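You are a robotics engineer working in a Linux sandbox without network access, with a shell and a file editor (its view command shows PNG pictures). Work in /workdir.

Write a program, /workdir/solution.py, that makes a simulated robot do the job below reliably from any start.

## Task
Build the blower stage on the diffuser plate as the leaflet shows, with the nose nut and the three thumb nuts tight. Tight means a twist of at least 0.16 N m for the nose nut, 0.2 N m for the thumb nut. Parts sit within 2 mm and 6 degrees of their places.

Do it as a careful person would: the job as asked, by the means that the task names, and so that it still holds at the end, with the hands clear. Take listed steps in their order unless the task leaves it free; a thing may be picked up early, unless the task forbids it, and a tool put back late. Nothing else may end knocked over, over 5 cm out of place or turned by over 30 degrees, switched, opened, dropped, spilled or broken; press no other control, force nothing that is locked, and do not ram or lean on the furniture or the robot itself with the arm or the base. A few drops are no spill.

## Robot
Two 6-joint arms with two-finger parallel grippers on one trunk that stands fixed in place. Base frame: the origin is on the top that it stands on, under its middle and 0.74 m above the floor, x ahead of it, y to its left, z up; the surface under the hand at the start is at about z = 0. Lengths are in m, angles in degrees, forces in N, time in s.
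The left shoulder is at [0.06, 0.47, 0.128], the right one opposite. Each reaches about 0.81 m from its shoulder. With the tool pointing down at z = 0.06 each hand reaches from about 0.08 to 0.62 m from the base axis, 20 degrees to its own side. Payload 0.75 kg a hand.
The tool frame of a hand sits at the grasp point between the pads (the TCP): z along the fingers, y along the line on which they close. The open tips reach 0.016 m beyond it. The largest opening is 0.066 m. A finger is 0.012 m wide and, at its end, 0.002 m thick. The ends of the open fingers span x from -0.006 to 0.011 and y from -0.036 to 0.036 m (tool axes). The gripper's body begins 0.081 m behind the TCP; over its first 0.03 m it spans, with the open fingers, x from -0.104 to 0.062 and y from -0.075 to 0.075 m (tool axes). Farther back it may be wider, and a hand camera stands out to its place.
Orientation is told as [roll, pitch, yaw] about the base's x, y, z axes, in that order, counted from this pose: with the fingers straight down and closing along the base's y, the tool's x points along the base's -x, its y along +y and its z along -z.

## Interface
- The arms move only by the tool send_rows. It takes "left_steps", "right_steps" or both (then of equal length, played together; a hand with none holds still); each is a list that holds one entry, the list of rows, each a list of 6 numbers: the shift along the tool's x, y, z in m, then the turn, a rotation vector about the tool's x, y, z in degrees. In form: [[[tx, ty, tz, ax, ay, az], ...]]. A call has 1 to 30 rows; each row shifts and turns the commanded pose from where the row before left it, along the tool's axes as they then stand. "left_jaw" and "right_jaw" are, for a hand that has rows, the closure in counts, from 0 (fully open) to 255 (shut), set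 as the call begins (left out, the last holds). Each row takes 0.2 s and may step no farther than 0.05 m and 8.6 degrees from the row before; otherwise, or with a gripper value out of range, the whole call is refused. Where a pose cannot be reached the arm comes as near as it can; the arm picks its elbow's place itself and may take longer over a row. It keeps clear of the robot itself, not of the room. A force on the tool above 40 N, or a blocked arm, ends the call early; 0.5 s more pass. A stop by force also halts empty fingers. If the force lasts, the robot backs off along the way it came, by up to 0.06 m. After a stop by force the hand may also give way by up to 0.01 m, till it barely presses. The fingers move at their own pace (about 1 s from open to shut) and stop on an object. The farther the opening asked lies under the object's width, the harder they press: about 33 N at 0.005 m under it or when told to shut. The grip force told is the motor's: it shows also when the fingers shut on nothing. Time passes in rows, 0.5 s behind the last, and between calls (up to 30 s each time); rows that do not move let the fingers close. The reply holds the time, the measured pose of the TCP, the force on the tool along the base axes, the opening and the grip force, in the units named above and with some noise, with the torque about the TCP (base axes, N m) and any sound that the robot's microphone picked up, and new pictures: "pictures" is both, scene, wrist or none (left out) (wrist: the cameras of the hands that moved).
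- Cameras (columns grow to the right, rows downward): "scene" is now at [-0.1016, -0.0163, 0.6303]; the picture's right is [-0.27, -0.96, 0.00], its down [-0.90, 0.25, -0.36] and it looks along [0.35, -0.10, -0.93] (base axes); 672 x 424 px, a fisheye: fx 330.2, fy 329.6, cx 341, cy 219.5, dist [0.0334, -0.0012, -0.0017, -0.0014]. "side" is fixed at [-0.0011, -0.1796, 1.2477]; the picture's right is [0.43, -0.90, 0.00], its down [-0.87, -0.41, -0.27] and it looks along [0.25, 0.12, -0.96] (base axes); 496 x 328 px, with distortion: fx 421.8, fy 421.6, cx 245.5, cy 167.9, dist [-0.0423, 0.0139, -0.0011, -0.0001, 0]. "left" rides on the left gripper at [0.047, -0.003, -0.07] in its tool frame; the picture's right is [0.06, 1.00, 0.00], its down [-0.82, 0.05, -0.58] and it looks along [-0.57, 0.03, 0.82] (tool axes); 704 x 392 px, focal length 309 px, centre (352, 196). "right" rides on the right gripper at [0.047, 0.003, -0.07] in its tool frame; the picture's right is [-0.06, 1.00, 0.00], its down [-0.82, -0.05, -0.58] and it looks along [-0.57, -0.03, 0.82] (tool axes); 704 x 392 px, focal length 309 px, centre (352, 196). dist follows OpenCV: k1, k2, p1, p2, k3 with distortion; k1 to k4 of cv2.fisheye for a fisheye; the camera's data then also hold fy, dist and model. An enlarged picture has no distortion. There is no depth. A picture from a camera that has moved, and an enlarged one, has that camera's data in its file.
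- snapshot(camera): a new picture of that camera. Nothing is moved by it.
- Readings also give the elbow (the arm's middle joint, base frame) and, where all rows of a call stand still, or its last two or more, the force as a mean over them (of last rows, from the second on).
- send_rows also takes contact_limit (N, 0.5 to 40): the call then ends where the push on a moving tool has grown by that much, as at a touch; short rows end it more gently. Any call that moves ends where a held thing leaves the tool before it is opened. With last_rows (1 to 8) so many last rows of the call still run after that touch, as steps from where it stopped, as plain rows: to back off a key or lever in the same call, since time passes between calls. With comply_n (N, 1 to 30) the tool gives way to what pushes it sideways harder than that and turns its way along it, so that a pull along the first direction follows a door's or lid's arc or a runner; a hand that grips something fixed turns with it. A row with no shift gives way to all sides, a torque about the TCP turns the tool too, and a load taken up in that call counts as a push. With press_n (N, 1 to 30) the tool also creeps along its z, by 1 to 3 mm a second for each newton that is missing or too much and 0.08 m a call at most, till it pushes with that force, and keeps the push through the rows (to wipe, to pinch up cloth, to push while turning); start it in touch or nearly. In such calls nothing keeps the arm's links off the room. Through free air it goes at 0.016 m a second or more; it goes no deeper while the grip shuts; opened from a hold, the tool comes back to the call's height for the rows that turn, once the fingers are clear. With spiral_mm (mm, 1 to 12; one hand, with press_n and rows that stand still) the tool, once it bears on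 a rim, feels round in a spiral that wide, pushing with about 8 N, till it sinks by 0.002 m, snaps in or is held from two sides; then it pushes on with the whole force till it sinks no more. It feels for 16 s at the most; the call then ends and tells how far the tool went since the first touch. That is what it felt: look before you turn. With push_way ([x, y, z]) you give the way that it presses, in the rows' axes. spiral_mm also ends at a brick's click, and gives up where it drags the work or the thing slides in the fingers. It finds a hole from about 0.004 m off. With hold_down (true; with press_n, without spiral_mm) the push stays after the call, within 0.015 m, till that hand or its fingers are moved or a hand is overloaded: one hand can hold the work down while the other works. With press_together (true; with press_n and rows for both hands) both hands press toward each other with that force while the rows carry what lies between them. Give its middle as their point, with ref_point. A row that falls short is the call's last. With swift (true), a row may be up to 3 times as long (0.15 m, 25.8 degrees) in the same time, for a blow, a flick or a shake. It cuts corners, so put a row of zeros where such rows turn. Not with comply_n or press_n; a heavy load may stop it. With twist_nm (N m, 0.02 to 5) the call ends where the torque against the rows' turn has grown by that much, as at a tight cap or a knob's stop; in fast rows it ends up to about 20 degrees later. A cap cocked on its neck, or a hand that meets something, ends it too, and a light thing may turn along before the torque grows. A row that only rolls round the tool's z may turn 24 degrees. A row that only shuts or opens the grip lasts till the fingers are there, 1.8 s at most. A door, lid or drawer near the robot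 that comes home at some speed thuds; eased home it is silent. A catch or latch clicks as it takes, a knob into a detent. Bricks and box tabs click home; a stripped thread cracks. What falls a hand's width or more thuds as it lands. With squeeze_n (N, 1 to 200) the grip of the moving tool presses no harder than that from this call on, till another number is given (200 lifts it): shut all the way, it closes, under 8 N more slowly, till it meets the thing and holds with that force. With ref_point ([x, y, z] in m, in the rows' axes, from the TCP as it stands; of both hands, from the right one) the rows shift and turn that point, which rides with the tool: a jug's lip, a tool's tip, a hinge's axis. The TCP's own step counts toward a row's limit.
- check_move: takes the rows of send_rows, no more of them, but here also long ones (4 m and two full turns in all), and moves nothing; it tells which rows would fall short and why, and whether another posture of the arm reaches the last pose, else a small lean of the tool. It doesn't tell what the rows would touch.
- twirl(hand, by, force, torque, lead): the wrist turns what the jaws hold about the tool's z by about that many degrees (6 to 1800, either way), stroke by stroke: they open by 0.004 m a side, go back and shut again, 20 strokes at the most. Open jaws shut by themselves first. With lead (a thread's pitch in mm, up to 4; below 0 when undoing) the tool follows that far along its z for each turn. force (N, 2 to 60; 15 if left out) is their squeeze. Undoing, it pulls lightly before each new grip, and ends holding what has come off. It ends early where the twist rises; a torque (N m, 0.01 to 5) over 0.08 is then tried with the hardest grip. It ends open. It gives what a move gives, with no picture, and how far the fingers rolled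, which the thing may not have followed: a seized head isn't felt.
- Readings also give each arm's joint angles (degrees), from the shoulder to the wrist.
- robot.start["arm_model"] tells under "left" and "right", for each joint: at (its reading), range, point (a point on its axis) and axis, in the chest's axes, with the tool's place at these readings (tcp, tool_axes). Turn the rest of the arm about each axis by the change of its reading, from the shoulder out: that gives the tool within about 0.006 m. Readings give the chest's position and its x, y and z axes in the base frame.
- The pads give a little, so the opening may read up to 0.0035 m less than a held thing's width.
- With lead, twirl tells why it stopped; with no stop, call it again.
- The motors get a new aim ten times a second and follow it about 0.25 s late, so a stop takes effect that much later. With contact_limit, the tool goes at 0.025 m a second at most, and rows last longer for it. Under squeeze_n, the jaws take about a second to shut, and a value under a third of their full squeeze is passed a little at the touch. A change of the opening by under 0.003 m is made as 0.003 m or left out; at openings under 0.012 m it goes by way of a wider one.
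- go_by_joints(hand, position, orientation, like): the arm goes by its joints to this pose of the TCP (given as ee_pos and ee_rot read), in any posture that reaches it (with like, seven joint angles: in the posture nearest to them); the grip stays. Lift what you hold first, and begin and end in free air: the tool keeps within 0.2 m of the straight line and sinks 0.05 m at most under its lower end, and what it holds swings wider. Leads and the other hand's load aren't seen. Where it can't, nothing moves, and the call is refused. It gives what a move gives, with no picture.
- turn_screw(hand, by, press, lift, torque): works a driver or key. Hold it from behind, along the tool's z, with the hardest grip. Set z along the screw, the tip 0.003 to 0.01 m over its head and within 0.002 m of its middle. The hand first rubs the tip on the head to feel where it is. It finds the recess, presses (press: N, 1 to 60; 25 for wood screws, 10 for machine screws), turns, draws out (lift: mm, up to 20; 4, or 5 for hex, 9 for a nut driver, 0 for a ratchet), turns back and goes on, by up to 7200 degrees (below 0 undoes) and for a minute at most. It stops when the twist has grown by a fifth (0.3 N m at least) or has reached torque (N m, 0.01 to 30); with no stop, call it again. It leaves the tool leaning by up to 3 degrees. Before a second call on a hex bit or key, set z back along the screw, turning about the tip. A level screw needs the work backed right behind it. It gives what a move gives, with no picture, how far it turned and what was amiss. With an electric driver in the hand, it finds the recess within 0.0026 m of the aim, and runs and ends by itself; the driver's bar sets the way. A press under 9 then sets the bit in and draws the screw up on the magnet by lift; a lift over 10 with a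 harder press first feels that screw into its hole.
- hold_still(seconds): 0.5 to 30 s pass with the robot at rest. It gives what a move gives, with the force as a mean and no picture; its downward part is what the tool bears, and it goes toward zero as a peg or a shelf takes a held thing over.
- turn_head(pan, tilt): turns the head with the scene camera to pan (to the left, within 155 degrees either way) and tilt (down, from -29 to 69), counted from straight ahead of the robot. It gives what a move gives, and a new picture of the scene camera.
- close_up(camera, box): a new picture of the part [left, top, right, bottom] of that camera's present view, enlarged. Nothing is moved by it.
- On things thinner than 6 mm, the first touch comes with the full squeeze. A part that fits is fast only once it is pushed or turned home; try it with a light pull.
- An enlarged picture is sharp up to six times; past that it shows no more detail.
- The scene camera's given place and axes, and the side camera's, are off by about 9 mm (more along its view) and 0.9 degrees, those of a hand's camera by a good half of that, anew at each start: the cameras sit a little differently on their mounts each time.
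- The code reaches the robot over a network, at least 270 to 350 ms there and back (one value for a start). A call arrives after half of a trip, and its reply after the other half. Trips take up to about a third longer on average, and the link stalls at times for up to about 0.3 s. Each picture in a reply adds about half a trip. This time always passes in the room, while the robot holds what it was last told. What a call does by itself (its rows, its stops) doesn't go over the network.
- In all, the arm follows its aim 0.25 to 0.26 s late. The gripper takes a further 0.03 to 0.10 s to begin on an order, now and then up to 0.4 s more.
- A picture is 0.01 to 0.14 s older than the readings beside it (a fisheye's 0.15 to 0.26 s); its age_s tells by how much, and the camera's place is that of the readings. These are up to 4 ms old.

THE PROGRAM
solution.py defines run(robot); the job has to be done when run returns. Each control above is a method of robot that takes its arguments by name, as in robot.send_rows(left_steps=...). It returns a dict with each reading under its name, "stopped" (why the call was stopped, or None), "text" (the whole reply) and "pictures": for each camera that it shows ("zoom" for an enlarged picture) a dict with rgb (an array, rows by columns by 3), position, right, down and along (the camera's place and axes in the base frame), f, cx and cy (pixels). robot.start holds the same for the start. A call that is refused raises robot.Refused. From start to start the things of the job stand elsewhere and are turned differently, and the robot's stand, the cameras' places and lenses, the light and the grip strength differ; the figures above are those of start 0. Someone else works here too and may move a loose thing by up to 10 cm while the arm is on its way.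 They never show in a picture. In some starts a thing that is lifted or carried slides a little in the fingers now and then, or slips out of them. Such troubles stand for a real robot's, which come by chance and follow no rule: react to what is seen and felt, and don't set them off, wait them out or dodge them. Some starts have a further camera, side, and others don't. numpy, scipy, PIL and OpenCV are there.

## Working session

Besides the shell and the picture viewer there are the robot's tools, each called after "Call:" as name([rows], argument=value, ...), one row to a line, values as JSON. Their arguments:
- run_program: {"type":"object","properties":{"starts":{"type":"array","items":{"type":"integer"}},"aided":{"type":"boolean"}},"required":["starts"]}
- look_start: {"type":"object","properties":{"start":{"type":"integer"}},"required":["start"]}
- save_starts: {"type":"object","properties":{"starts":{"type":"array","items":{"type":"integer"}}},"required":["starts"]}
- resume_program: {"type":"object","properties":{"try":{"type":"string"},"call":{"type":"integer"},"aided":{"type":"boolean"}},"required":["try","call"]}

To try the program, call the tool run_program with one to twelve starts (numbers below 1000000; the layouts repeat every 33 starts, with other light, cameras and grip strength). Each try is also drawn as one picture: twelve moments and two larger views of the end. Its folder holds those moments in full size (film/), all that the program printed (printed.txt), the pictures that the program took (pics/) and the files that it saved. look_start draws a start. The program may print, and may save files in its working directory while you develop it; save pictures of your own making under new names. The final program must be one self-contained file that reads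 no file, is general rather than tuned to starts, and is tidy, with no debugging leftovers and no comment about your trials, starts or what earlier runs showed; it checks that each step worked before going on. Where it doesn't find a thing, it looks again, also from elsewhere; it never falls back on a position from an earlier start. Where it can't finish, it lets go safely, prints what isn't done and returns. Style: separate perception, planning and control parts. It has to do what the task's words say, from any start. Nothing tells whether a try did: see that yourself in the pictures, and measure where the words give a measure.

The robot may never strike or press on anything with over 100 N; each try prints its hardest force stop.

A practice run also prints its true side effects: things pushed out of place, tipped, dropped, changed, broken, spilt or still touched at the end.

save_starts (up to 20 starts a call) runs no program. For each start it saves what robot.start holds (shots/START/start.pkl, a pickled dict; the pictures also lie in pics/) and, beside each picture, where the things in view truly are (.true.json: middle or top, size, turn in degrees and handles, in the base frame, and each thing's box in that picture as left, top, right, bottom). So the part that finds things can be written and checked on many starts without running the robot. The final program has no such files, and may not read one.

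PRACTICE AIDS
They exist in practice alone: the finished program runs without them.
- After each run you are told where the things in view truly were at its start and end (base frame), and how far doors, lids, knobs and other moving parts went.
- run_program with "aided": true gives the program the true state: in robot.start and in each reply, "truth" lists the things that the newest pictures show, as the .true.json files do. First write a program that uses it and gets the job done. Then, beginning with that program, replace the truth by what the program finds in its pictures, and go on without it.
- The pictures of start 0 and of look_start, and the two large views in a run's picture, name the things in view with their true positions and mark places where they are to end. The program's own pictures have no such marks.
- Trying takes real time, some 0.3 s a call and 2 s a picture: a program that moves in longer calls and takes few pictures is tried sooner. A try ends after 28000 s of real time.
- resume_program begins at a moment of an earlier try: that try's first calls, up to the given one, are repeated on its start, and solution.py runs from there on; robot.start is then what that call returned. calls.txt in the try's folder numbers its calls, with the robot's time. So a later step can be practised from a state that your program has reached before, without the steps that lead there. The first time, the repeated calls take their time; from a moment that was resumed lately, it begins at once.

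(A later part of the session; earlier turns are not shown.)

```bash
cd /workdir && cat src/e_map.py; cat dev/wrap.py dev/devlib.py dev/kept.py dev/m_w.py dev/mkres.py dev/ed.py
```

```text
# ======================================================================================
# Perception: the map of the bench.
# ======================================================================================

class Part:
    """A part at rest."""

    def __init__(self, kind, frame):
        self.kind, self.frame = kind, frame

    @property
    def upright(self):
        return is_upright(self.frame)

    @property
    def middle(self):
        return transform(self.frame, UP * self.kind.shape.height / 2)

    def bodies(self):
        shape = self.kind.shape
        return [transform(self.frame, tier) for tier in (shape.tiers if self.upright else [shape.hull])]


def footprints_overlap(first, second):
    outlines = [cv2.convexHull(np.float32(np.vstack(part.bodies())[:, :2] / MM)) for part in (first, second)]
    return cv2.intersectConvexConvex(*outlines)[0] > 0.2 * min(map(cv2.contourArea, outlines))


def greenness(logs):
    return logs[..., 1] - 0.6 * logs[..., 0] - 0.4 * logs[..., 2]


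def mat_coloured(logs):
    return (greenness(logs) > 0.09) & (logs.argmax(-1) == 1) & (abs(logs[..., 0] - logs[..., 2]) < 0.3)


def find_mat(view):
    """The outline of the mat that covers the bench, or None."""
    xs, ys = np.arange(-0.6, 0.7, 4 * MM), np.arange(-0.9, 0.9, 4 * MM)
    pixels = view.project(np.stack(np.broadcast_arrays(xs[None], ys[:, None], 0.0), -1))
    green = mat_coloured(np.log(view.sample(cv2.GaussianBlur(view.rgb, (0, 0), 1), pixels) + 6))
    green = cv2.morphologyEx(green.astype(np.uint8), cv2.MORPH_OPEN, np.ones((7, 7)))
    patches = [patch for patch in cv2.findContours(green, cv2.RETR_EXTERNAL, cv2.CHAIN_APPROX_SIMPLE)[0]
               if cv2.contourArea(patch) > 1500]
    if not patches:
        return None
    corners = cv2.boxPoints(cv2.minAreaRect(np.vstack(patches)))
    return np.c_[corners * 4 * MM + [xs[0], ys[0]], np.zeros(4)]


def find_leaflet(view, tolerance):
    """The pose of the middle of the leaflet's foot, with x pointing behind it. None if its width is not right."""
    xs, ys = np.arange(0.11, 0.42, 2 * MM), np.arange(-0.6, 0.6, 2 * MM)
    pixels = view.project(np.stack(np.broadcast_arrays(xs[None], ys[:, None], 0.0), -1))
    darkest = view.sample(view.rgb.min(2), pixels)
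    white = (darkest > (np.median(darkest[:, :25]) + np.percentile(darkest, 95)) / 2).astype(np.uint8)
    white &= 1 - view.sample(view.covered([circle(PLATE_RADIUS, PLATE_TOP, 24)], 2), pixels)
    count, labels, stats, _ = cv2.connectedComponentsWithStats(white)
    if count < 2:
        return None
    sheet = labels == 1 + np.argmax(stats[1:, cv2.CC_STAT_AREA])
    front = np.c_[xs[sheet.argmax(1)], ys][sheet.any(1)]
    best = np.zeros(len(front), bool)
    for yaw in np.arange(-30, 30, 0.5) * DEG:
        depths = front @ heading(yaw)[:2]
        near = abs(depths[:, None] - depths[::5]) < 3 * MM
        if near.sum(0).max() > best.sum():
            best, turn = near[:, near.sum(0).argmax()], yaw
    ends = front[best][[0, -1]]
    if abs(np.linalg.norm(ends[1] - ends[0]) - LEAFLET_WIDTH) > tolerance:
        return None
    return pose(rot_z(turn), [*ends.mean(0), 0])


def outside(view, pieces, frame, pixels):
    """How many pixels each of these lies outside of a shape's silhouette."""
    distances = []
    for piece in pieces:
        projected = view.project(transform(frame, piece))
        corners = projected[cv2.convexHull(projected.astype(np.float32), returnPoints=False)[:, 0]]
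        normals = unit(np.roll(corners, -1, 0) - corners)[:, ::-1] * [1, -1]
        distances.append((pixels @ normals.T - (corners * normals).sum(1)).max(1))
    return np.min(distances, 0)


def fit_silhouette(view, kind, attitude, outline, centre):
    """Lays a resting part over the outline of a patch. Gives its pose, and the misfit in pixels."""
    shape = kind.shape
    middle = transform(attitude, shape.pieces[0].mean(0))
    spot = view.ground(centre, middle[2]) * [1, 1, 0]

    def frame_of(values):
        return pose(rot_z(values[2]), spot + [values[0], values[1], 0]) @ pose(None, -middle * [1, 1, 0]) @ attitude

    def misfit(values):
        return outside(view, shape.pieces, frame_of(values), outline) - values[3]

    def cost(values):
        return math.sqrt(np.mean(np.minimum(misfit(values) ** 2, (2 * scale) ** 2)) + 0.3 * values[3] ** 2)

    scale = 1 + 0.02 * shape.radius / MM * view.pixels_per_mm(spot)
    period = 120 if kind is SHROUD else 360 if kind is VANE or is_lying(attitude) else 1
    starts = sorted((np.array([0, 0, yaw * DEG, 0.0]) for yaw in range(0, period, 15)),
                    key=lambda values: np.abs(misfit(values)).mean())
    chosen, fits = [], []
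    for values in starts:
        if len(chosen) < 6 and all(abs(wrap(values[2] - other[2], period * DEG)) > period * DEG / 9 for other in chosen):
            chosen.append(values)
    for values in chosen:
        spread = np.array([0.05, 0.05, 20 if period > 1 else 1e-4, 0.3])
        for width in (3 * scale, scale):
            values = solve_edges(misfit, values, spread, width)[0]
        fits.append(values)
    best = min(fits, key=cost)
    return frame_of(best), cost(best) / scale


class Patch:
    """Pixels of one colour family that stand out from the mat."""

    def __init__(self, view, family, pixels, contour, logs, blind):
        self.mask = cv2.fillPoly(np.zeros_like(pixels), [contour if family == "blue" else cv2.convexHull(contour)], 1)
        outline = cv2.findContours(self.mask, cv2.RETR_EXTERNAL, cv2.CHAIN_APPROX_NONE)[0][0][:, 0]
        free = cv2.dilate(blind, np.ones((5, 5)))[outline[:, 1], outline[:, 0]] == 0
        self.outline, self.whole = outline[free][::1 + free.sum() // 120].astype(float), free.mean()
        self.box, self.centre = np.r_[outline.min(0), outline.max(0)], outline.mean(0)
        self.spot = view.ground(self.centre, 0.01)
        self.detail, self.steepness = view.pixels_per_mm(self.spot), unit(view.eye - self.spot)[2]
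        self.area = self.mask.sum() * (MM / self.detail) ** 2
        self.colour = family
        if family == "warm":
            red, green, blue = np.median(logs[(self.mask & pixels if (self.mask & pixels).any() else self.mask) > 0], 0)
            self.colour = "brass" if red - green < 0.5 else "orange" if green - blue > 0.2 else "red"

    def candidates(self):
        """The kinds of part that the patch might be."""
        if self.whole < 0.6 or self.steepness < 0.55:
            return []
        return [kind for kind in KINDS if kind.colour == self.colour
                and (0.2 if kind is VANE else 0.9) < self.area / kind.shape.radius ** 2 < 11]


def find_patches(view, hidden):
    """The warm, blue and grey patches on the mat, and a mask of the bare mat."""
    logs = np.log(cv2.GaussianBlur(view.rgb, (0, 0), 0.7) + 6)
    mat = mat_coloured(logs) & (hidden == 0)
    if mat.sum() < 2000:
        return [], np.zeros_like(mat)
    typical = np.median(logs[mat], 0)
    logs -= typical
    light = logs.mean(2)
    mat &= light > -0.8
    span = (int(50 * view.pixels_per_mm(view.ground(view.centre, 0))) | 1,) * 2
    around = cv2.blur(light * mat, span) / (cv2.blur(mat.astype(np.float32), span) + 0.02)
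    warm, blue = logs[..., 0] - logs[..., 2] > 0.42, logs[..., 2] - logs[..., 0] > 0.36
    labels = cv2.connectedComponents((warm | (view.rgb[..., 0] > 225) & (hidden == 0)).astype(np.uint8))[1]
    tinted = np.bincount(labels[warm], minlength=labels.max() + 1) > 0.3 * np.bincount(labels.ravel())
    warm, coloured = tinted[labels], warm
    grey = ((-greenness(logs) > 0.62 * greenness(typical)) | (light < around - 0.6)) & ~warm & ~blue
    blind, patches = np.pad(hidden[1:-1, 1:-1], 1, constant_values=1), []
    for family, mask in (("blue", blue), ("warm", warm), ("grey", grey)):
        pixels = cv2.morphologyEx((mask & (blind == 0)).astype(np.uint8), cv2.MORPH_OPEN, np.ones((3, 3)))
        pixels = cv2.morphologyEx(pixels, cv2.MORPH_CLOSE, np.ones((3, 3)))
        for contour in cv2.findContours(pixels, cv2.RETR_EXTERNAL, cv2.CHAIN_APPROX_NONE)[0]:
            detail = view.pixels_per_mm(view.ground(contour[0, 0], 0.01))
            if cv2.contourArea(cv2.convexHull(contour)) > max(25, 80 * detail ** 2):
                patches.append(Patch(view, family, pixels & (coloured | ~warm), contour, logs, blind))
        for patch in patches:
            blind = blind | cv2.dilate(patch.mask, np.ones((3, 3)))
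    return patches, (blind == 0) & ~(warm | blue | grey)


def identify(view, patch, hidden, tumbled):
    """The part that a patch is, or None. Parts are expected upright, unless their kind is among the tumbled."""
    best, least = None, 0.33
    for kind in patch.candidates():
        for attitude in kind.attitudes:
            frame, misfit = fit_silhouette(view, kind, attitude, patch.outline, patch.centre)
            if misfit < 1.9:
                turn = 5 * DEG if patch.colour in ("brass", "red", "blue") or is_lying(attitude) else 0
                fit = refit_resting(view, kind, frame, hidden, 9 * MM, turn)
                score = fit.share - 0.1 * misfit - 0.2 * (not is_upright(attitude) and kind not in tumbled)
                if score > least:
                    best, least = Part(kind, fit.frame), score
    return best


class Bench:
    """What is known to stand where."""

    SHARP = 1.9

    def __init__(self, base, mat, leaflet):
        self.base, self.mat, self.leaflet = base, mat, leaflet
        self.loose, self.seated, self.tumbled = [], [], {NOSE_NUT}

    def free_seats(self, kind):
        taken = [part.frame[:3, 3] for part in self.seated if part.kind is kind]
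        return [seat for seat in kind.seats if all(np.linalg.norm(seat[:3, 3] - place) > 0.01 for place in taken)]

    def loose_ones(self, kind):
        return [part for part in self.loose if part.kind is kind]

    def lacks(self, kind):
        return len(self.loose_ones(kind)) < len(self.free_seats(kind))

    def robot_bodies(self):
        return [transform(self.base, drum(radius, height) + [x, y, 0]) for x, y, radius, height in ROBOT_POSTS]

    def room_from_robot(self, tool, opening):
        """How far a hand keeps from the robot's feet and mast."""
        x, y, radius, height = ROBOT_POSTS.T
        tool = inverse(self.base) @ tool
        if (np.hypot(tool[0, 3] - x, tool[1, 3] - y) - radius).min() > 0.2:
            return 0.1
        points = transform(tool, np.vstack([HAND_CLOUD, finger_cloud(opening)])[::3])[..., None]
        return np.maximum(np.hypot(points[:, 0] - x, points[:, 1] - y) - radius, points[:, 2] - height).min()

    def fixed_bodies(self):
        return (PLATE_BODIES + [transform(self.leaflet, slab) for slab in LEAFLET_SLABS]
                + [body for part in self.seated for body in part.bodies()])

    def on_mat(self, points, margin):
        outline = self.mat[:, :2].astype(np.float32)
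        return np.array([cv2.pointPolygonTest(outline, (x, y), True) > margin for x, y in points[:, :2]])

    def hidden(self, view, hand):
        """A mask of the pixels in which the mat can't be seen."""
        return (view.covered(hand, 2, 0.8 * MM) | view.covered(self.fixed_bodies(), 1, 2 * MM)
                | view.covered(self.robot_bodies(), 1, 4 * MM) | (1 - view.covered([self.mat])))

    def enter(self, part):
        """Puts a part on the map, in place of those that it would overlap."""
        self.loose = [other for other in self.loose if not footprints_overlap(part, other)] + [part]

    def mask_of_parts(self, view):
        return view.covered([body for part in self.loose for body in part.bodies()], 1, 4 * MM) > 0

    def explains(self, view, patch):
        return (patch.mask & self.mask_of_parts(view)).sum() > 0.75 * patch.mask.sum()

    def update(self, view, hand):
        """Takes in a picture. Gives the patches that need a closer look, and a mask of the bare mat."""
        hidden = self.hidden(view, hand)
        patches, bare = find_patches(view, hidden)
        for part in list(self.loose):
            outline = view.covered([transform(part.frame, piece) for piece in part.kind.shape.pieces]) > 0
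            shown = (outline & (hidden == 0)).sum()
            expected = 0.4 * (part.kind.shape.radius / MM * view.pixels_per_mm(part.middle)) ** 2
            if shown > max(60, expected, 0.6 * outline.sum()) and (outline & bare).sum() > 0.93 * shown:
                self.loose.remove(part)
        doubts = []
        for patch in patches:
            if not patch.candidates() or self.explains(view, patch):
                continue
            if patch.detail < self.SHARP and max(patch.box[2:] - patch.box[:2]) < 150:
                doubts.append(patch)
            elif part := identify(view, patch, hidden, self.tumbled):
                self.enter(part)
        return doubts, bare

# ---- dev logging wrappers
import time as _time
LINES = []
def say(*a):
    LINES.append(f"{ROBOT.clock():6.0f} #{len(ROBOT.log) - 1} " + ' '.join(str(x) for x in a))
def rel(A, B): return (step_between(A, B) / ([MM] * 3 + [DEG] * 3)).round(1)
def _clock(s):
    for n, k, r in reversed(s.log):
        if isinstance(r, dict) and 'clock' in r: return r['clock']
Log.clock = _clock
def hook(cls, name, after=None, before=None):
    f = getattr(cls, name)
    def g(*a, **k):
        if before: before(*a, **k)
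        r = f(*a, **k)
        if after: after(r, *a, **k)
        return r
    setattr(cls, name, g)
def ghook(name, after):
    f = globals()[name]
    def g(*a, **k):
        r = f(*a, **k); after(r, *a, **k); return r
    globals()[name] = g
def pstate(parts): return [(KINDS.index(p.kind), p.frame.copy(), 0) for p in parts]
def state(j):
    return dict(base=j.bench.base, mat=j.bench.mat, leaflet=j.bench.leaflet, loose=pstate(j.bench.loose), seated=pstate(j.bench.seated), busy=j.busy,
                load=j.load and (KINDS.index(j.load[0]), j.load[1]), call=len(ROBOT.log) - 1,
                arms={s: dict(rough=a.model.rough_base, unknowns=a.model.unknowns, sightings=list(a.model.sightings), mounts=list(a.mounts), aim=a.aim, shoulder=a.shoulder) for s, a in j.arms.items()})
STATES = []
def checkpoint(j, tag): STATES.append((tag, state(j)))
def _kv(v, arm, picture):
    keep('view', v, side=arm.side, opening=arm.opening, call=len(ROBOT.log) - 1, tool=arm.model.tool(v.joints), state=len(STATES), loose=pstate(JOB.bench.loose), load=JOB.load and (KINDS.index(JOB.load[0]), JOB.load[1])); v.k = KEPT[-1]
hook(Arm, '_view', _kv)
def _fit(tag):
    def f(r, view, kind, *a, **k):
        if hasattr(view, 'k'): view.k.setdefault('fits', []).append((tag, KINDS.index(kind), r.frame, r.share))
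        LAST[tag] = r
    return f
LAST = {}
ghook('refit_resting', _fit('rest')); ghook('fit_held', _fit('held'))
ghook('identify', lambda r, view, patch, hidden, t: say('  id', patch.colour, f'{patch.detail:.1f}', (patch.spot[:2] / MM).round(), r and (r.kind.name, round(tilt_of(r.frame) / DEG)), 'v', len(KEPT) - 1))
hook(Eyes, 'sight_plate', lambda r, e, arm, view, load=None: load and say('  sight', r, r and rel(arm.model.sightings[-1][1], LAST['c0'])[:3], r and rel(arm.model.sightings[-1][1], view.camera)[:3]), lambda e, arm, view, load=None: LAST.update(c0=view.camera))
hook(Eyes, 'confirm', lambda r, e, arm, view, part: say('  confirm', round(LAST['rest'].share, 2), rel(LAST['p0'], part.frame), 'v', len(KEPT) - 1), lambda e, arm, view, part: LAST.update(p0=part.frame))
hook(Eyes, 'measure_held', lambda r, e, arm, kind, held: say('  held', round(LAST['held'].share, 2), rel(held, r), 'v', len(KEPT) - 1))
hook(Eyes, 'is_seated', lambda r, e, arm, view, kind, seat: say('  seated', r, round(LAST['rest'].share, 2), rel(seat, LAST['rest'].frame), 'v', len(KEPT) - 1))
def _co(j, m):
    checkpoint(j, m.part.kind.name); say('MOVE', len(STATES) - 1, m.part.kind.name, m.side, 'lean', round(m.lean / DEG), 'spin', round(m.spin / DEG), 'w', round(m.width / MM), 'from', (m.part.frame[:2, 3] / MM).round(), 'to', (m.goal[:3, 3] / MM).round(), 'cost', round(m.cost, 1))
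hook(Job, 'carry_out', None, _co)
hook(Job, 'enter', None, lambda j, arm, seat, top: LAST.update(goal=raised(seat, top - seat[2, 3])))
def _sink(r, arm, held, height, slack, force):
    if force > 3.5 and JOB.load: say('  sink', LAST['s0'][:3], '->', rel(LAST['goal'], arm.tool @ held), 'aim', round((height - LAST['goal'][2, 3]) / MM, 1))
hook(Arm, 'sink', _sink, lambda arm, held, *a: LAST.update(s0=rel(LAST.get('goal', np.eye(4)), arm.tool @ held)))
hook(Job, 'pick', lambda r, j, arm, m: say('  picked', j.load and round(arm.opening / MM, 1)))
hook(Job, 'search', lambda r, j, kinds, n: n and say('searched', n, [len(j.bench.loose_ones(k)) for k in KINDS]), lambda j, kinds, n: n and checkpoint(j, 'search'))
def _tr(j, t):
    if 'work is over' in str(t): return
    say('TROUBLE', t); print(LINES[-1][:130]); LAST['n'] = LAST.get('n', 0) + 1
    if LAST['n'] > globals().get('MAXTR', 99): raise SystemError('dev abort')
hook(Job, 'recover', None, _tr)
def dump():
    ROBOT.save(); pickle.dump(STATES, open('states.pkl', 'wb')); open('lines.txt', 'w').write('\n'.join(LINES) + '\n')
    for k in KEPT: k['rgb'] = cv2.imencode('.jpg', k['rgb'], [cv2.IMWRITE_JPEG_QUALITY, 97, cv2.IMWRITE_JPEG_SAMPLING_FACTOR, cv2.IMWRITE_JPEG_SAMPLING_FACTOR_444])[1]
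    save_kept()
def restore(robot, S):
    r = robot.hold_still(seconds=0.5); robot.start = dict(r, pictures={}, arm_model={s: dict(point=[0, a['shoulder'][:3, 3] - r['chest position']]) for s, a in S['arms'].items()})
    j = Job(robot); j.bench = j.eyes.bench = Bench(S['base'], S['mat'], S['leaflet']); j.busy = S['busy']; j.load = S['load'] and (KINDS[S['load'][0]], S['load'][1])
    j.bench.loose, j.bench.seated = ([Part(KINDS[k], f) for k, f, d in S[n]] for n in ('loose', 'seated'))
    for s, a in j.arms.items():
        A = S['arms'][s]; a.model = ArmModel(s, A['rough']); a.model._adopt(A['unknowns']); a.model.sightings = A['sightings']; a.mounts = A['mounts']; a.aim = A['aim']
    return j
final_run = run
def run(robot):
    global ROBOT, JOB
    ROBOT = Log(robot); t0 = _time.time()
    try:
        JOB = restore(ROBOT, RESUME) if 'RESUME' in globals() else Job(ROBOT)
        main(JOB)
    except Exception:
        import traceback; say(traceback.format_exc()); print(traceback.format_exc()[-600:])
    finally:
        print('clock', ROBOT.clock(), 'calls', len(ROBOT.log), 'pics', len(KEPT), 'real', round(_time.time() - t0), 'cpu', round(_time.process_time()), 'seated', JOB.bench and len(JOB.bench.seated)); dump()
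def _roll(r, arm, opening, angle, *a, **k):
    rp = arm.reply; s = arm.side; p = transform(inverse(arm.tool), [*LAST['goal'][:2, 3], arm.tool[2, 3] - .015]) / MM
    snd = [l for l in rp['text'].split('\n') if not l.startswith(('left', 'right', 'chest', 'head', 'clock'))]
    t = f"{arm.joints[5] / DEG:.0f}:{arm.twist:.2f}:{p[0]:.1f}" + (str(snd) if snd else '')
    if opening == 0 and LINES[-1].startswith('r') : LINES[-1] += ' ' + t
    elif opening == 0: LINES.append(f"r {rp['clock']:.0f} #{len(ROBOT.log) - 1} z{arm.tool[2, 3] / MM - 15.5:.1f} y{p[1]:.1f} tilt{180 - tilt_of(arm.tool) / DEG:.1f} op{arm.opening / MM:.1f} {rp[s + '_grasp_force']}N " + t)
    else: LINES[-1] = ' ' + LINES[-1]
hook(Arm, 'roll', _roll)
hook(Arm, 'holds_fast', lambda r, a: say('  fast', r, [round(x[2][a.side + '_ee_pos'][2] / MM, 1) for x in ROBOT.log[-4:]]))

import pickle
np.set_printoptions(precision=3, suppress=True, linewidth=200)
class Log:
    def __init__(s, robot):
        s.r = robot; s.start = robot.start; s.Refused = robot.Refused; s.log = [('start', {}, s.strip(robot.start))]
    def strip(s, r):
        d = dict(r); d['pictures'] = {c: {k: v for k, v in p.items() if k != 'rgb'} for c, p in r.get('pictures', {}).items()}
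        return d
    def __getattr__(s, name):
        def f(**k):
            r = getattr(s.r, name)(**k)
            s.log.append((name, k, s.strip(r)))
            return r
        return f
    def save(s): pickle.dump(s.log, open('log.pkl', 'wb'))
KEPT = []
def keep(tag, view, **more):
    KEPT.append(dict(tag=tag, rgb=view.rgb.astype(np.uint8), camera=view.camera, f=view.focal[0], fy=view.focal[1], cx=view.centre[0] + .5, cy=view.centre[1] + .5,
                     dist=view.fisheye, model=None if view.fisheye is None else 'fisheye', joints=getattr(view, 'joints', None), **more))
def save_kept(): pickle.dump(KEPT, open('kept.pkl', 'wb'))
import sys,glob,pickle
for f in sorted(glob.glob('/workdir/src/*.py')): exec(compile(open(f).read(),f,'exec'))
sys.path.insert(0,'/workdir'); from mont import montage
np.set_printoptions(precision=3, suppress=True, linewidth=200)
def kept(run):
    K=pickle.load(open(glob.glob(f'/workdir/runs/{run}*/kept.pkl')[0] if '/' not in run else run+'/kept.pkl','rb'))
    for k in K:
        if 'rgb' in k and k['rgb'].ndim<3: k['rgb']=cv2.imdecode(k['rgb'],1)
    return K
def viewof(k):
    v=View(k,k['camera'].copy()); v.joints=k.get('joints'); return v
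def bgr(k): return np.ascontiguousarray((k['rgb'] if isinstance(k,dict) else k.rgb.astype(np.uint8))[:,:,::-1])
def dots(im,uv,col=(0,0,255),r=1.0):
    for u in np.asarray(uv).reshape(-1,2):
        if abs(u).max()<5000: cv2.circle(im,(int(u[0]*16),int(u[1]*16)),int(16*r),col,-1,cv2.LINE_AA,4)
    return im
def sheet(ims,cols,scale=1.0,out='/workdir/v/a.png'):
    h=max(i.shape[0] for i in ims); w=max(i.shape[1] for i in ims); rows=-(-len(ims)//cols)
    S=np.zeros((rows*h,cols*w,3),np.uint8)
    for n,i in enumerate(ims): S[n//cols*h:n//cols*h+i.shape[0],n%cols*w:n%cols*w+i.shape[1]]=i
    cv2.imwrite(out,cv2.resize(S,None,fx=scale,fy=scale,interpolation=cv2.INTER_AREA if scale<1 else cv2.INTER_CUBIC))
def label(im,t): cv2.putText(im,str(t),(3,14),0,.5,(0,255,255),1,cv2.LINE_AA); return im
def overlay(v,kind,T,im=None,hidden=None,col=(0,0,255)):
    im=bgr(v) if im is None else im
    P,W=free_edges(v,kind.shape,T,hidden); return dots(im,v.project(transform(T,P)),col,.8)
KN={k.name:k for k in KINDS}
def runlog(run): return pickle.load(open(glob.glob(f'/workdir/runs/{run}*/log.pkl')[0],'rb'))
def told(r,h): return pose(Rotation.from_euler('xyz',r[h+'_ee_rot'],degrees=True).as_matrix()@FINGERS_DOWN,np.array(r[h+'_ee_pos'])-[0.06,.47 if h=='left' else -.47,.128])
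def replay(run,h):
    aim=None; out=[]
    for i,(n,k,r) in enumerate(runlog(run)):
        if n=='go_by_joints' and k['hand']==h: aim=told({h+'_ee_pos':k['position'],h+'_ee_rot':k['orientation']},h)
        if n=='send_rows' and h+'_steps' in k:
            for row in k[h+'_steps'][0]: aim=nudged(aim,np.r_[row[:3],np.radians(row[3:])])
            out.append((i,r['clock'],len(k[h+'_steps'][0]),backward(aim),backward(told(r,h)),r))
    return out
def survey(run):
    """views with final calibration"""
    K=kept(run); M={}
    for k in K:
        if k['tag']=='model':
            m=ArmModel(k['side'],k['rough']); m._adopt(k['unknowns']); M[k['side']]=m; B=Bench(k['base'],find_mat(viewof(K[0])),k['leaflet'])
    B.base=pose(rot_z(math.atan2(*(M['left'].base-M['right'].base)[:2,3]*[-1,1])),(M['left'].base+M['right'].base)[:3,3]*[.5,.5,0])@pose(None,[-.06,0,0])
    V=[]
    for k in K:
        if k['tag'] in('plate','survey'):
            v=viewof(k); v.camera=M[k['side']].camera(k['joints']); v.tool=M[k['side']].tool(k['joints']); v.k=k; v.model=M[k['side']]; V.append(v)
    return B,M,V
def states(run): return pickle.load(open(glob.glob(f'/workdir/runs/{run}*/states.pkl')[0],'rb'))
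def benchof(S):
    B=Bench(S['base'],S['mat'],S['leaflet']); B.loose,B.seated=([Part(KINDS[k],f) for k,f,d in S[n]] for n in('loose','seated')); M={}
    for s,A in S['arms'].items(): M[s]=ArmModel(s,A['rough']); M[s]._adopt(A['unknowns']); M[s].sightings=A['sightings']
    return B,M
def show(K,idx,cols=3,scale=.75):
    ims=[]
    for i in idx:
        v=viewof(K[i]); im=bgr(v)
        for tag,k,f,sh in K[i].get('fits',[])[-1:]: overlay(v,KINDS[k],f,im)
        ims.append(label(im,f"{i} {[(t,KINDS[k].name[-6:],round(sh,2)) for t,k,f,sh in K[i].get('fits',[])]}"))
    sheet(ims,cols,scale)
MAXTR = 12
def main(j):
    try: j.build()
    except Trouble as t: say('GIVEN UP', t); print(LINES[-1][:150])
    j.clear_away(); print(j.left_to_do())
# usage: mkres.py run call [stateindex] -> dev/res.py with RESUME
exec(open('/workdir/dev/kept.py').read())
import base64
run,call=sys.argv[1],int(sys.argv[2]); S=states(run)
s=S[int(sys.argv[3])][1] if len(sys.argv)>3 else [x for t,x in S if x['call']<=call][-1]
for h in s['arms']:
    aim=None
    for i,(n,k,r) in enumerate(runlog(run)[:call+1]):
        if n=='go_by_joints' and k['hand']==h: aim=told({h+'_ee_pos':k['position'],h+'_ee_rot':k['orientation']},h)
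        if n=='send_rows' and h+'_steps' in k:
            for row in k[h+'_steps'][0]: aim=nudged(aim,np.r_[row[:3],np.radians(row[3:])])
    if aim is not None: s['arms'][h]['aim']=aim
open('/workdir/dev/res.py','w').write(f"import base64\nRESUME = pickle.loads(base64.b64decode({base64.b64encode(pickle.dumps(s))!r}))\n")
print([(i,t,x['call']) for i,(t,x) in enumerate(S)], 'took', s['call'])
def sub(f,a,b):
    f='/workdir/'+f; s=open(f).read(); assert s.count(a)==1,(f,s.count(a),a); open(f,'w').write(s.replace(a,b))
def cut(f,a,b,new):
    """replace from the start of a up to (not including) b"""
    f='/workdir/'+f; s=open(f).read(); assert s.count(a)==1,(f,s.count(a),a); i=s.index(a); j=s.index(b,i) if b else len(s); open(f,'w').write(s[:i]+new+s[j:])
```

```bash
cd /workdir && ls runs | tail -15; grep -n "TROUBLE" runs/032_start38/lines.txt runs/032_start40/lines.txt | cut -c1-170
```

```text
031_start20
031_start3
031_start9
032_start33
032_start34
032_start35
032_start36
032_start37
032_start38
032_start39
032_start40
032_start41
032_start42
032_start43
032_start44
runs/032_start38/lines.txt:122:   667 #370 TROUBLE the diffuser vane did not go in
runs/032_start38/lines.txt:133:   745 #427 TROUBLE the diffuser vane was not made out in the fingers
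runs/032_start38/lines.txt:136:   771 #437 TROUBLE the diffuser vane was not made out from close by
runs/032_start38/lines.txt:157:   882 #497 TROUBLE the left arm was stopped: stopped in row 4 (left hand): the held thing left the tool; the commanded pose is now the mea
runs/032_start38/lines.txt:284:  1930 #1123 TROUBLE the thumb nut did not get tight
runs/032_start40/lines.txt:85:   446 #233 TROUBLE the left arm was stopped: stopped in row 4 (left hand): the held thing left the tool; the commanded pose is now the meas
runs/032_start40/lines.txt:144:   837 #546 TROUBLE the diffuser vane did not go in
runs/032_start40/lines.txt:145:   840 #548 TROUBLE a pose is out of the right arm's reach
runs/032_start40/lines.txt:146:   842 #550 TROUBLE a pose is out of the right arm's reach
runs/032_start40/lines.txt:147:   844 #552 TROUBLE a pose is out of the right arm's reach
runs/032_start40/lines.txt:148:   847 #554 TROUBLE a pose is out of the right arm's reach
runs/032_start40/lines.txt:149:   849 #556 TROUBLE a pose is out of the right arm's reach
runs/032_start40/lines.txt:150:   851 #558 TROUBLE a pose is out of the right arm's reach
runs/032_start40/lines.txt:151:   853 #560 TROUBLE a pose is out of the right arm's reach
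runs/032_start40/lines.txt:152:   856 #562 TROUBLE a pose is out of the right arm's reach
runs/032_start40/lines.txt:153:   858 #564 TROUBLE a pose is out of the right arm's reach
runs/032_start40/lines.txt:154:   860 #566 TROUBLE a pose is out of the right arm's reach
runs/032_start40/lines.txt:155:   862 #568 TROUBLE a pose is out of the right arm's reach
```

```bash
cd /workdir && sed -n 100,160p runs/032_start40/lines.txt | cut -c1-190; echo; sed -n 236,290p runs/032_start38/lines.txt | cut -c1-200
```

```text
   551 #296   sink [2.5 0.4 4.5] -> [ 2.8  0.   0.4  0.1 -0.9  0. ] aim -6.5
   552 #298   held 0.98 [ 0.  -0.1  0.1 -0.2 -0.2 -0. ] v 80
   565 #310   sink [0.  0.5 1.8] -> [ 0.2 -0.3 -0.2  0.3  0.1 -0.2] aim -6.5
   566 #312   held 1.0 [ 0.1  0.1 -0.1 -0.  -0.3 -0.2] v 81
   578 #323   sink [1.5 1.2 5. ] -> [ 1.9  1.4  0.6  0.3 -0.7 -0.2] aim -6.5
   579 #325   held 0.98 [-0.1  0.   0.  -0.3 -0.  -0.3] v 82
   593 #338   sink [2.7 0.3 7. ] -> [ 2.7  0.4 -0.   0.1 -0.6 -0.1] aim -6.5
   594 #340   held 0.98 [ 0.2 -0.2  0.6  0.1 -0.3  0.3] v 83
   610 #354   sink [1.9 0.7 4.9] -> [ 2.4  0.9  0.5  1.  -0.4 -0.2] aim -6.5
   611 #356   held 1.0 [ 0.1 -0.2  0.1 -0.8 -0.2  0.1] v 84
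   623 #367   sink [2.9 1.4 5. ] -> [ 3.2  1.5  0.6 -0.2 -0.8  0. ] aim -6.5
   624 #369   held 0.99 [-0.1  0.1  0.1 -0.1  0.4 -0.2] v 85
   641 #385   sink [-0.7 -0.4  2.1] -> [-0.1 -0.5 -5.2 -1.3  0.9 -0.2] aim -6.5
   642 #386   sink [-0.1 -0.5 -5.2] -> [-0.1 -0.4 -5.3 -1.3  1.  -0.2] aim -9.0
   647 #389   seated True 0.61 [ 0.8  0.7 -0.   0.   0.  -0.2] v 86
   647 #389 MOVE 12 diffuser vane left lean 33 spin 0 w 38 from [-117.  361.] to [-54. 167.   0.] cost 12.7
   659 #392   confirm 0.78 [-0.3  0.4  0.2  0.  -0.1 -0. ] v 87
   668 #399   picked 37.1
   668 #400   held 0.83 [ 0.  -0.7  0.6 -1.4 -0.5 -0.1] v 88
   678 #405 MOVE 13 diffuser vane right lean 0 spin 270 w 38 from [-57. 168.] to [-58. -18.  44.] cost 3.1
   691 #408   confirm 0.86 [-0.6 -0.5 -0.2 -0.1 -0.   0.4] v 89
   697 #413   picked 37.1
   706 #415   sight True [-0.1 -0.2 -0.5] [-0.  -0.1 -0.4]
   706 #416   held 0.99 [ 0.1  0.3  0.1  0.2 -0.3 -0.2] v 91
   716 #425   sink [-0.6  0.4  2.5] -> [-1.5  0.9  0.1  0.2  0.6 -0.3] aim -6.5
   717 #427   held 1.0 [ 0.1  0.   0.1 -0.  -0.1  0.1] v 92
   727 #436   sink [-1.1  1.5  3.7] -> [-0.5  1.3  0.2  0.7  0.1 -0.1] aim -6.5
   728 #438   held 1.0 [ 0.   0.1  0.2  0.   0.1 -0.1] v 93
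   743 #452   sink [-1.6 -0.2  0.3] -> [-1.2 -0.3  0.2  0.2  0.1  0. ] aim -6.5
   744 #454   held 0.99 [ 0.1 -0.  -0.  -0.1 -0.1  0.1] v 94
   758 #467   sink [-2.   0.   3.7] -> [-2.3  0.4  0.6  0.1  0.8  0.1] aim -6.5
   759 #469   held 1.0 [ 0.1  0.   0.  -0.  -0.   0. ] v 95
   768 #476   sink [-0.2  0.9  4.3] -> [ 0.3  1.   0.4  0.5 -0.2  0.3] aim -6.5
   769 #478   held 0.99 [ 0.1  0.1  0.1  0.  -0.  -0. ] v 96
   778 #487   sink [-1.  -0.2  3.4] -> [-0.5  0.6  0.5  0.7 -0.3  0.3] aim -6.5
   780 #489   held 1.0 [ 0.1  0.   0.1 -0.   0.   0.1] v 97
   795 #503   sink [-3.7  1.8  3.1] -> [-3.   2.3  0.6  1.   0.5  0.4] aim -6.5
   796 #505   held 1.0 [ 0.   0.1  0.3  0.1 -0.  -0.2] v 98
   804 #512   sink [ 1.2 -0.4  1. ] -> [ 1.1 -0.4  0.9 -0.1 -0.6 -0.2] aim -6.5
   805 #514   held 1.0 [ 0.  -0.  -0.  -0.1 -0.   0. ] v 99
   820 #528   sink [-0.4  2.3  2.5] -> [-1.1  3.   1.1 -0.4  0.3 -0.4] aim -6.5
   821 #530   held 1.0 [ 0.   0.1  0.1  0.   0.1 -0.1] v 100
   836 #544   sink [-2.8 -0.6  3.4] -> [-2.4 -0.4  1.  -1.6  0.7  0. ] aim -6.5
   837 #546   held 0.96 [ 0.1 -0.   0.1 -0.3  0.  -0.1] v 101
   837 #546 TROUBLE the diffuser vane did not go in
   840 #548 TROUBLE a pose is out of the right arm's reach
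   842 #550 TROUBLE a pose is out of the right arm's reach
   844 #552 TROUBLE a pose is out of the right arm's reach
   847 #554 TROUBLE a pose is out of the right arm's reach
   849 #556 TROUBLE a pose is out of the right arm's reach
   851 #558 TROUBLE a pose is out of the right arm's reach
   853 #560 TROUBLE a pose is out of the right arm's reach
   856 #562 TROUBLE a pose is out of the right arm's reach
   858 #564 TROUBLE a pose is out of the right arm's reach
   860 #566 TROUBLE a pose is out of the right arm's reach
   862 #568 TROUBLE a pose is out of the right arm's reach
   862 #568 Traceback (most recent call last):
  File "solution.py", line 2246, in run
    main(JOB)
    ~~~~^^^^^
  File "solution.py", line 2262, in main

  1394 #809   sink [ -0.2   0.4 -14.6] -> [  0.2   0.4 -23.1   2.6  -0.5  -0.1] aim -26.5
  1399 #812   seated True 0.77 [-0.4 -1.   0.1  0.2  0.1  0.1] v 139
  1399 #812 MOVE 29 thumb nut right lean 0 spin 330 w 26 from [ 207. -174.] to [-47. -81.  72.] cost 0.0
  1406 #814   confirm 0.68 [ 0.4  0.2 -0.   0.   0.   0. ] v 140
  1412 #819   picked 24.4
  1422 #821   sight False False False
  1422 #822   held 0.85 [-0.9 -0.1 -0.2 -0.1 -0.3 -0.1] v 142
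  1438 #836   sink [-1.1 -0.1  1. ] -> [-1.1 -1.1 -8.3 -2.6 -0.9  0. ] aim -6.5
  1440 #837   sink [-1.1 -1.1 -8.3] -> [ -0.6  -0.8 -11.6  -2.8  -1.3   0.1] aim -15.5
r 1444 #838 z77.6 y0.6 tilt2.5 op24.6 28.2N 154:0.04:1.3
   1447 #841   fast True [90.3, 90.2, 90.1, 90.2]
 r 1466 #853 z80.1 y0.8 tilt3.7 op24.9 28.5N 154:0.07:0.4
 r 1486 #866 z80.2 y0.5 tilt4.2 op24.9 28.5N 154:0.01:0.2
 r 1508 #880 z80.3 y0.7 tilt4.7 op25.1 27.7N 154:0.03:0.2
 r 1527 #892 z82.5 y0.6 tilt5.6 op24.9 28.2N 154:0.07:-0.1
 r 1550 #907 z74.7 y1.2 tilt6.2 op24.9 27.6N 154:-0.01:-0.7
 r 1568 #921 z77.9 y0.9 tilt6.9 op25.1 27.9N -140:0.07:1.7 -125:0.06:1.9 -110:0.07:2.1 -95:0.03:2.0 -80:0.09:2.0 -65:0.08:1.9 -50:0.02:1.6 -35:-0.03:1.4 -19:0.04:1.1 -4:0.02:0.7 11:0.06:0.5 26:0.02:0.
r 1588 #935 z77.3 y1.0 tilt7.0 op24.6 28.3N -140:-0.01:2.2 -124:0.03:2.5 -110:0.26:2.7 -106:0.27:2.7 -102:0.29:2.8
  1598 #942   seated True 0.68 [-0.2  0.3  0.1  0.   0.  -0. ] v 143
  1598 #942 MOVE 30 thumb nut right lean 0 spin 300 w 26 from [ -42. -398.] to [-203.  -95.    0.] cost 4.0
  1613 #945   confirm 0.64 [-0.3  0.2  0.1  0.   0.   0. ] v 144
  1631 #961   picked 24.6
  1643 #966 MOVE 31 thumb nut left lean 0 spin 90 w 26 from [-198.  -92.] to [-47.  81.  72.] cost 0.0
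  1659 #970   confirm 0.67 [-0.8 -0.6  0.1  0.   0.   0. ] v 145
  1666 #976   picked 24.9
  1676 #978   sight False False False
  1676 #979   held 0.83 [ 0.4 -0.3 -0.5  0.3  0.3 -0.1] v 147
  1680 #981   sink [ 0.3 -0.6  6.7] -> [-0.1 -0.7 -5.3  0.8  0.7 -0.1] aim -6.5
  1682 #982   sink [-0.1 -0.7 -5.3] -> [  0.5  -0.3 -11.6   1.5   1.   -0.1] aim -15.5
r 1686 #983 z78.9 y-0.1 tilt2.4 op24.6 27.9N 154:0.06:1.1
   1689 #986   fast True [94.0, 94.0, 94.0, 94.0]
 r 1703 #993 z82.2 y-0.1 tilt2.2 op24.9 28.3N 154:0.07:0.7
 r 1712 #995 z82.7 y0.0 tilt2.3 op24.6 27.3N 154:-0.01:1.0
 r 1722 #998 z79.7 y0.0 tilt2.8 op24.6 28.2N 154:0.05:1.5
 r 1731 #1001 z79.5 y0.1 tilt2.7 op24.4 28.4N 154:0.03:0.5
 r 1741 #1004 z80.2 y-0.3 tilt2.7 op24.6 27.4N 154:0.05:0.8
r 1748 #1008 z79.0 y0.6 tilt2.9 op24.9 28.3N -139:0.06:1.5 -124:0.07:1.6 -108:0.08:1.9 -93:0.04:2.0 -78:0.04:2.0 -63:0.03:2.0 -48:0.05:1.9 -32:0.08:1.9 -17:0.07:1.8 -1:0.08:1.8 14:0.05:1.7 30:0.04:1.6
  1777 #1030   seated True 0.77 [ 0.1  0.1  0.1 -0.   0.  -0. ] v 148
  1777 #1030 MOVE 32 thumb nut right lean 0 spin 0 w 26 from [  77. -151.] to [94.  0. 72.] cost 5.6
  1792 #1034   confirm 0.68 [-0.2  0.1  0.   0.   0.   0. ] v 149
  1799 #1039   picked 24.4
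  1808 #1041   sight False False False
  1808 #1042   held 0.85 [-0.2 -0.5 -0.4  0.3 -0.4 -0.2] v 151
  1817 #1050   sink [-0.1 -0.2  1.1] -> [  0.9  -0.8 -11.7  -0.9  -1.6  -0.4] aim -6.5
  1822 #1054   sink [  0.9  -0.8 -11.7] -> [  0.8  -0.6 -11.9  -1.   -1.8  -0.3] aim -15.5
r 1826 #1055 z74.6 y0.3 tilt3.9 op24.4 28.5N 154:0.02:0.2
   1829 #1058   fast True [87.0, 86.9, 86.9, 86.9]
                     r 1842 #1064 z79.0 y0.6 tilt4.4 op24.6 28.2N 154:0.03:0.3
  1930 #1123 TROUBLE the thumb nut did not get tight
  2321 #1201 searched 40 [0, 0, 0, 0, 0, 0, 0, 0]
  2600 #1256   id grey 5.2 [161.  -0.] None v 223
  2740 #1281   id grey 4.8 [161. -32.] None v 235
  2740 #1281 searched 40 [0, 0, 0, 0, 0, 0, 0, 0]
  2740 #1281 GIVEN UP no thumb nut was found that can be brought to its seat
```

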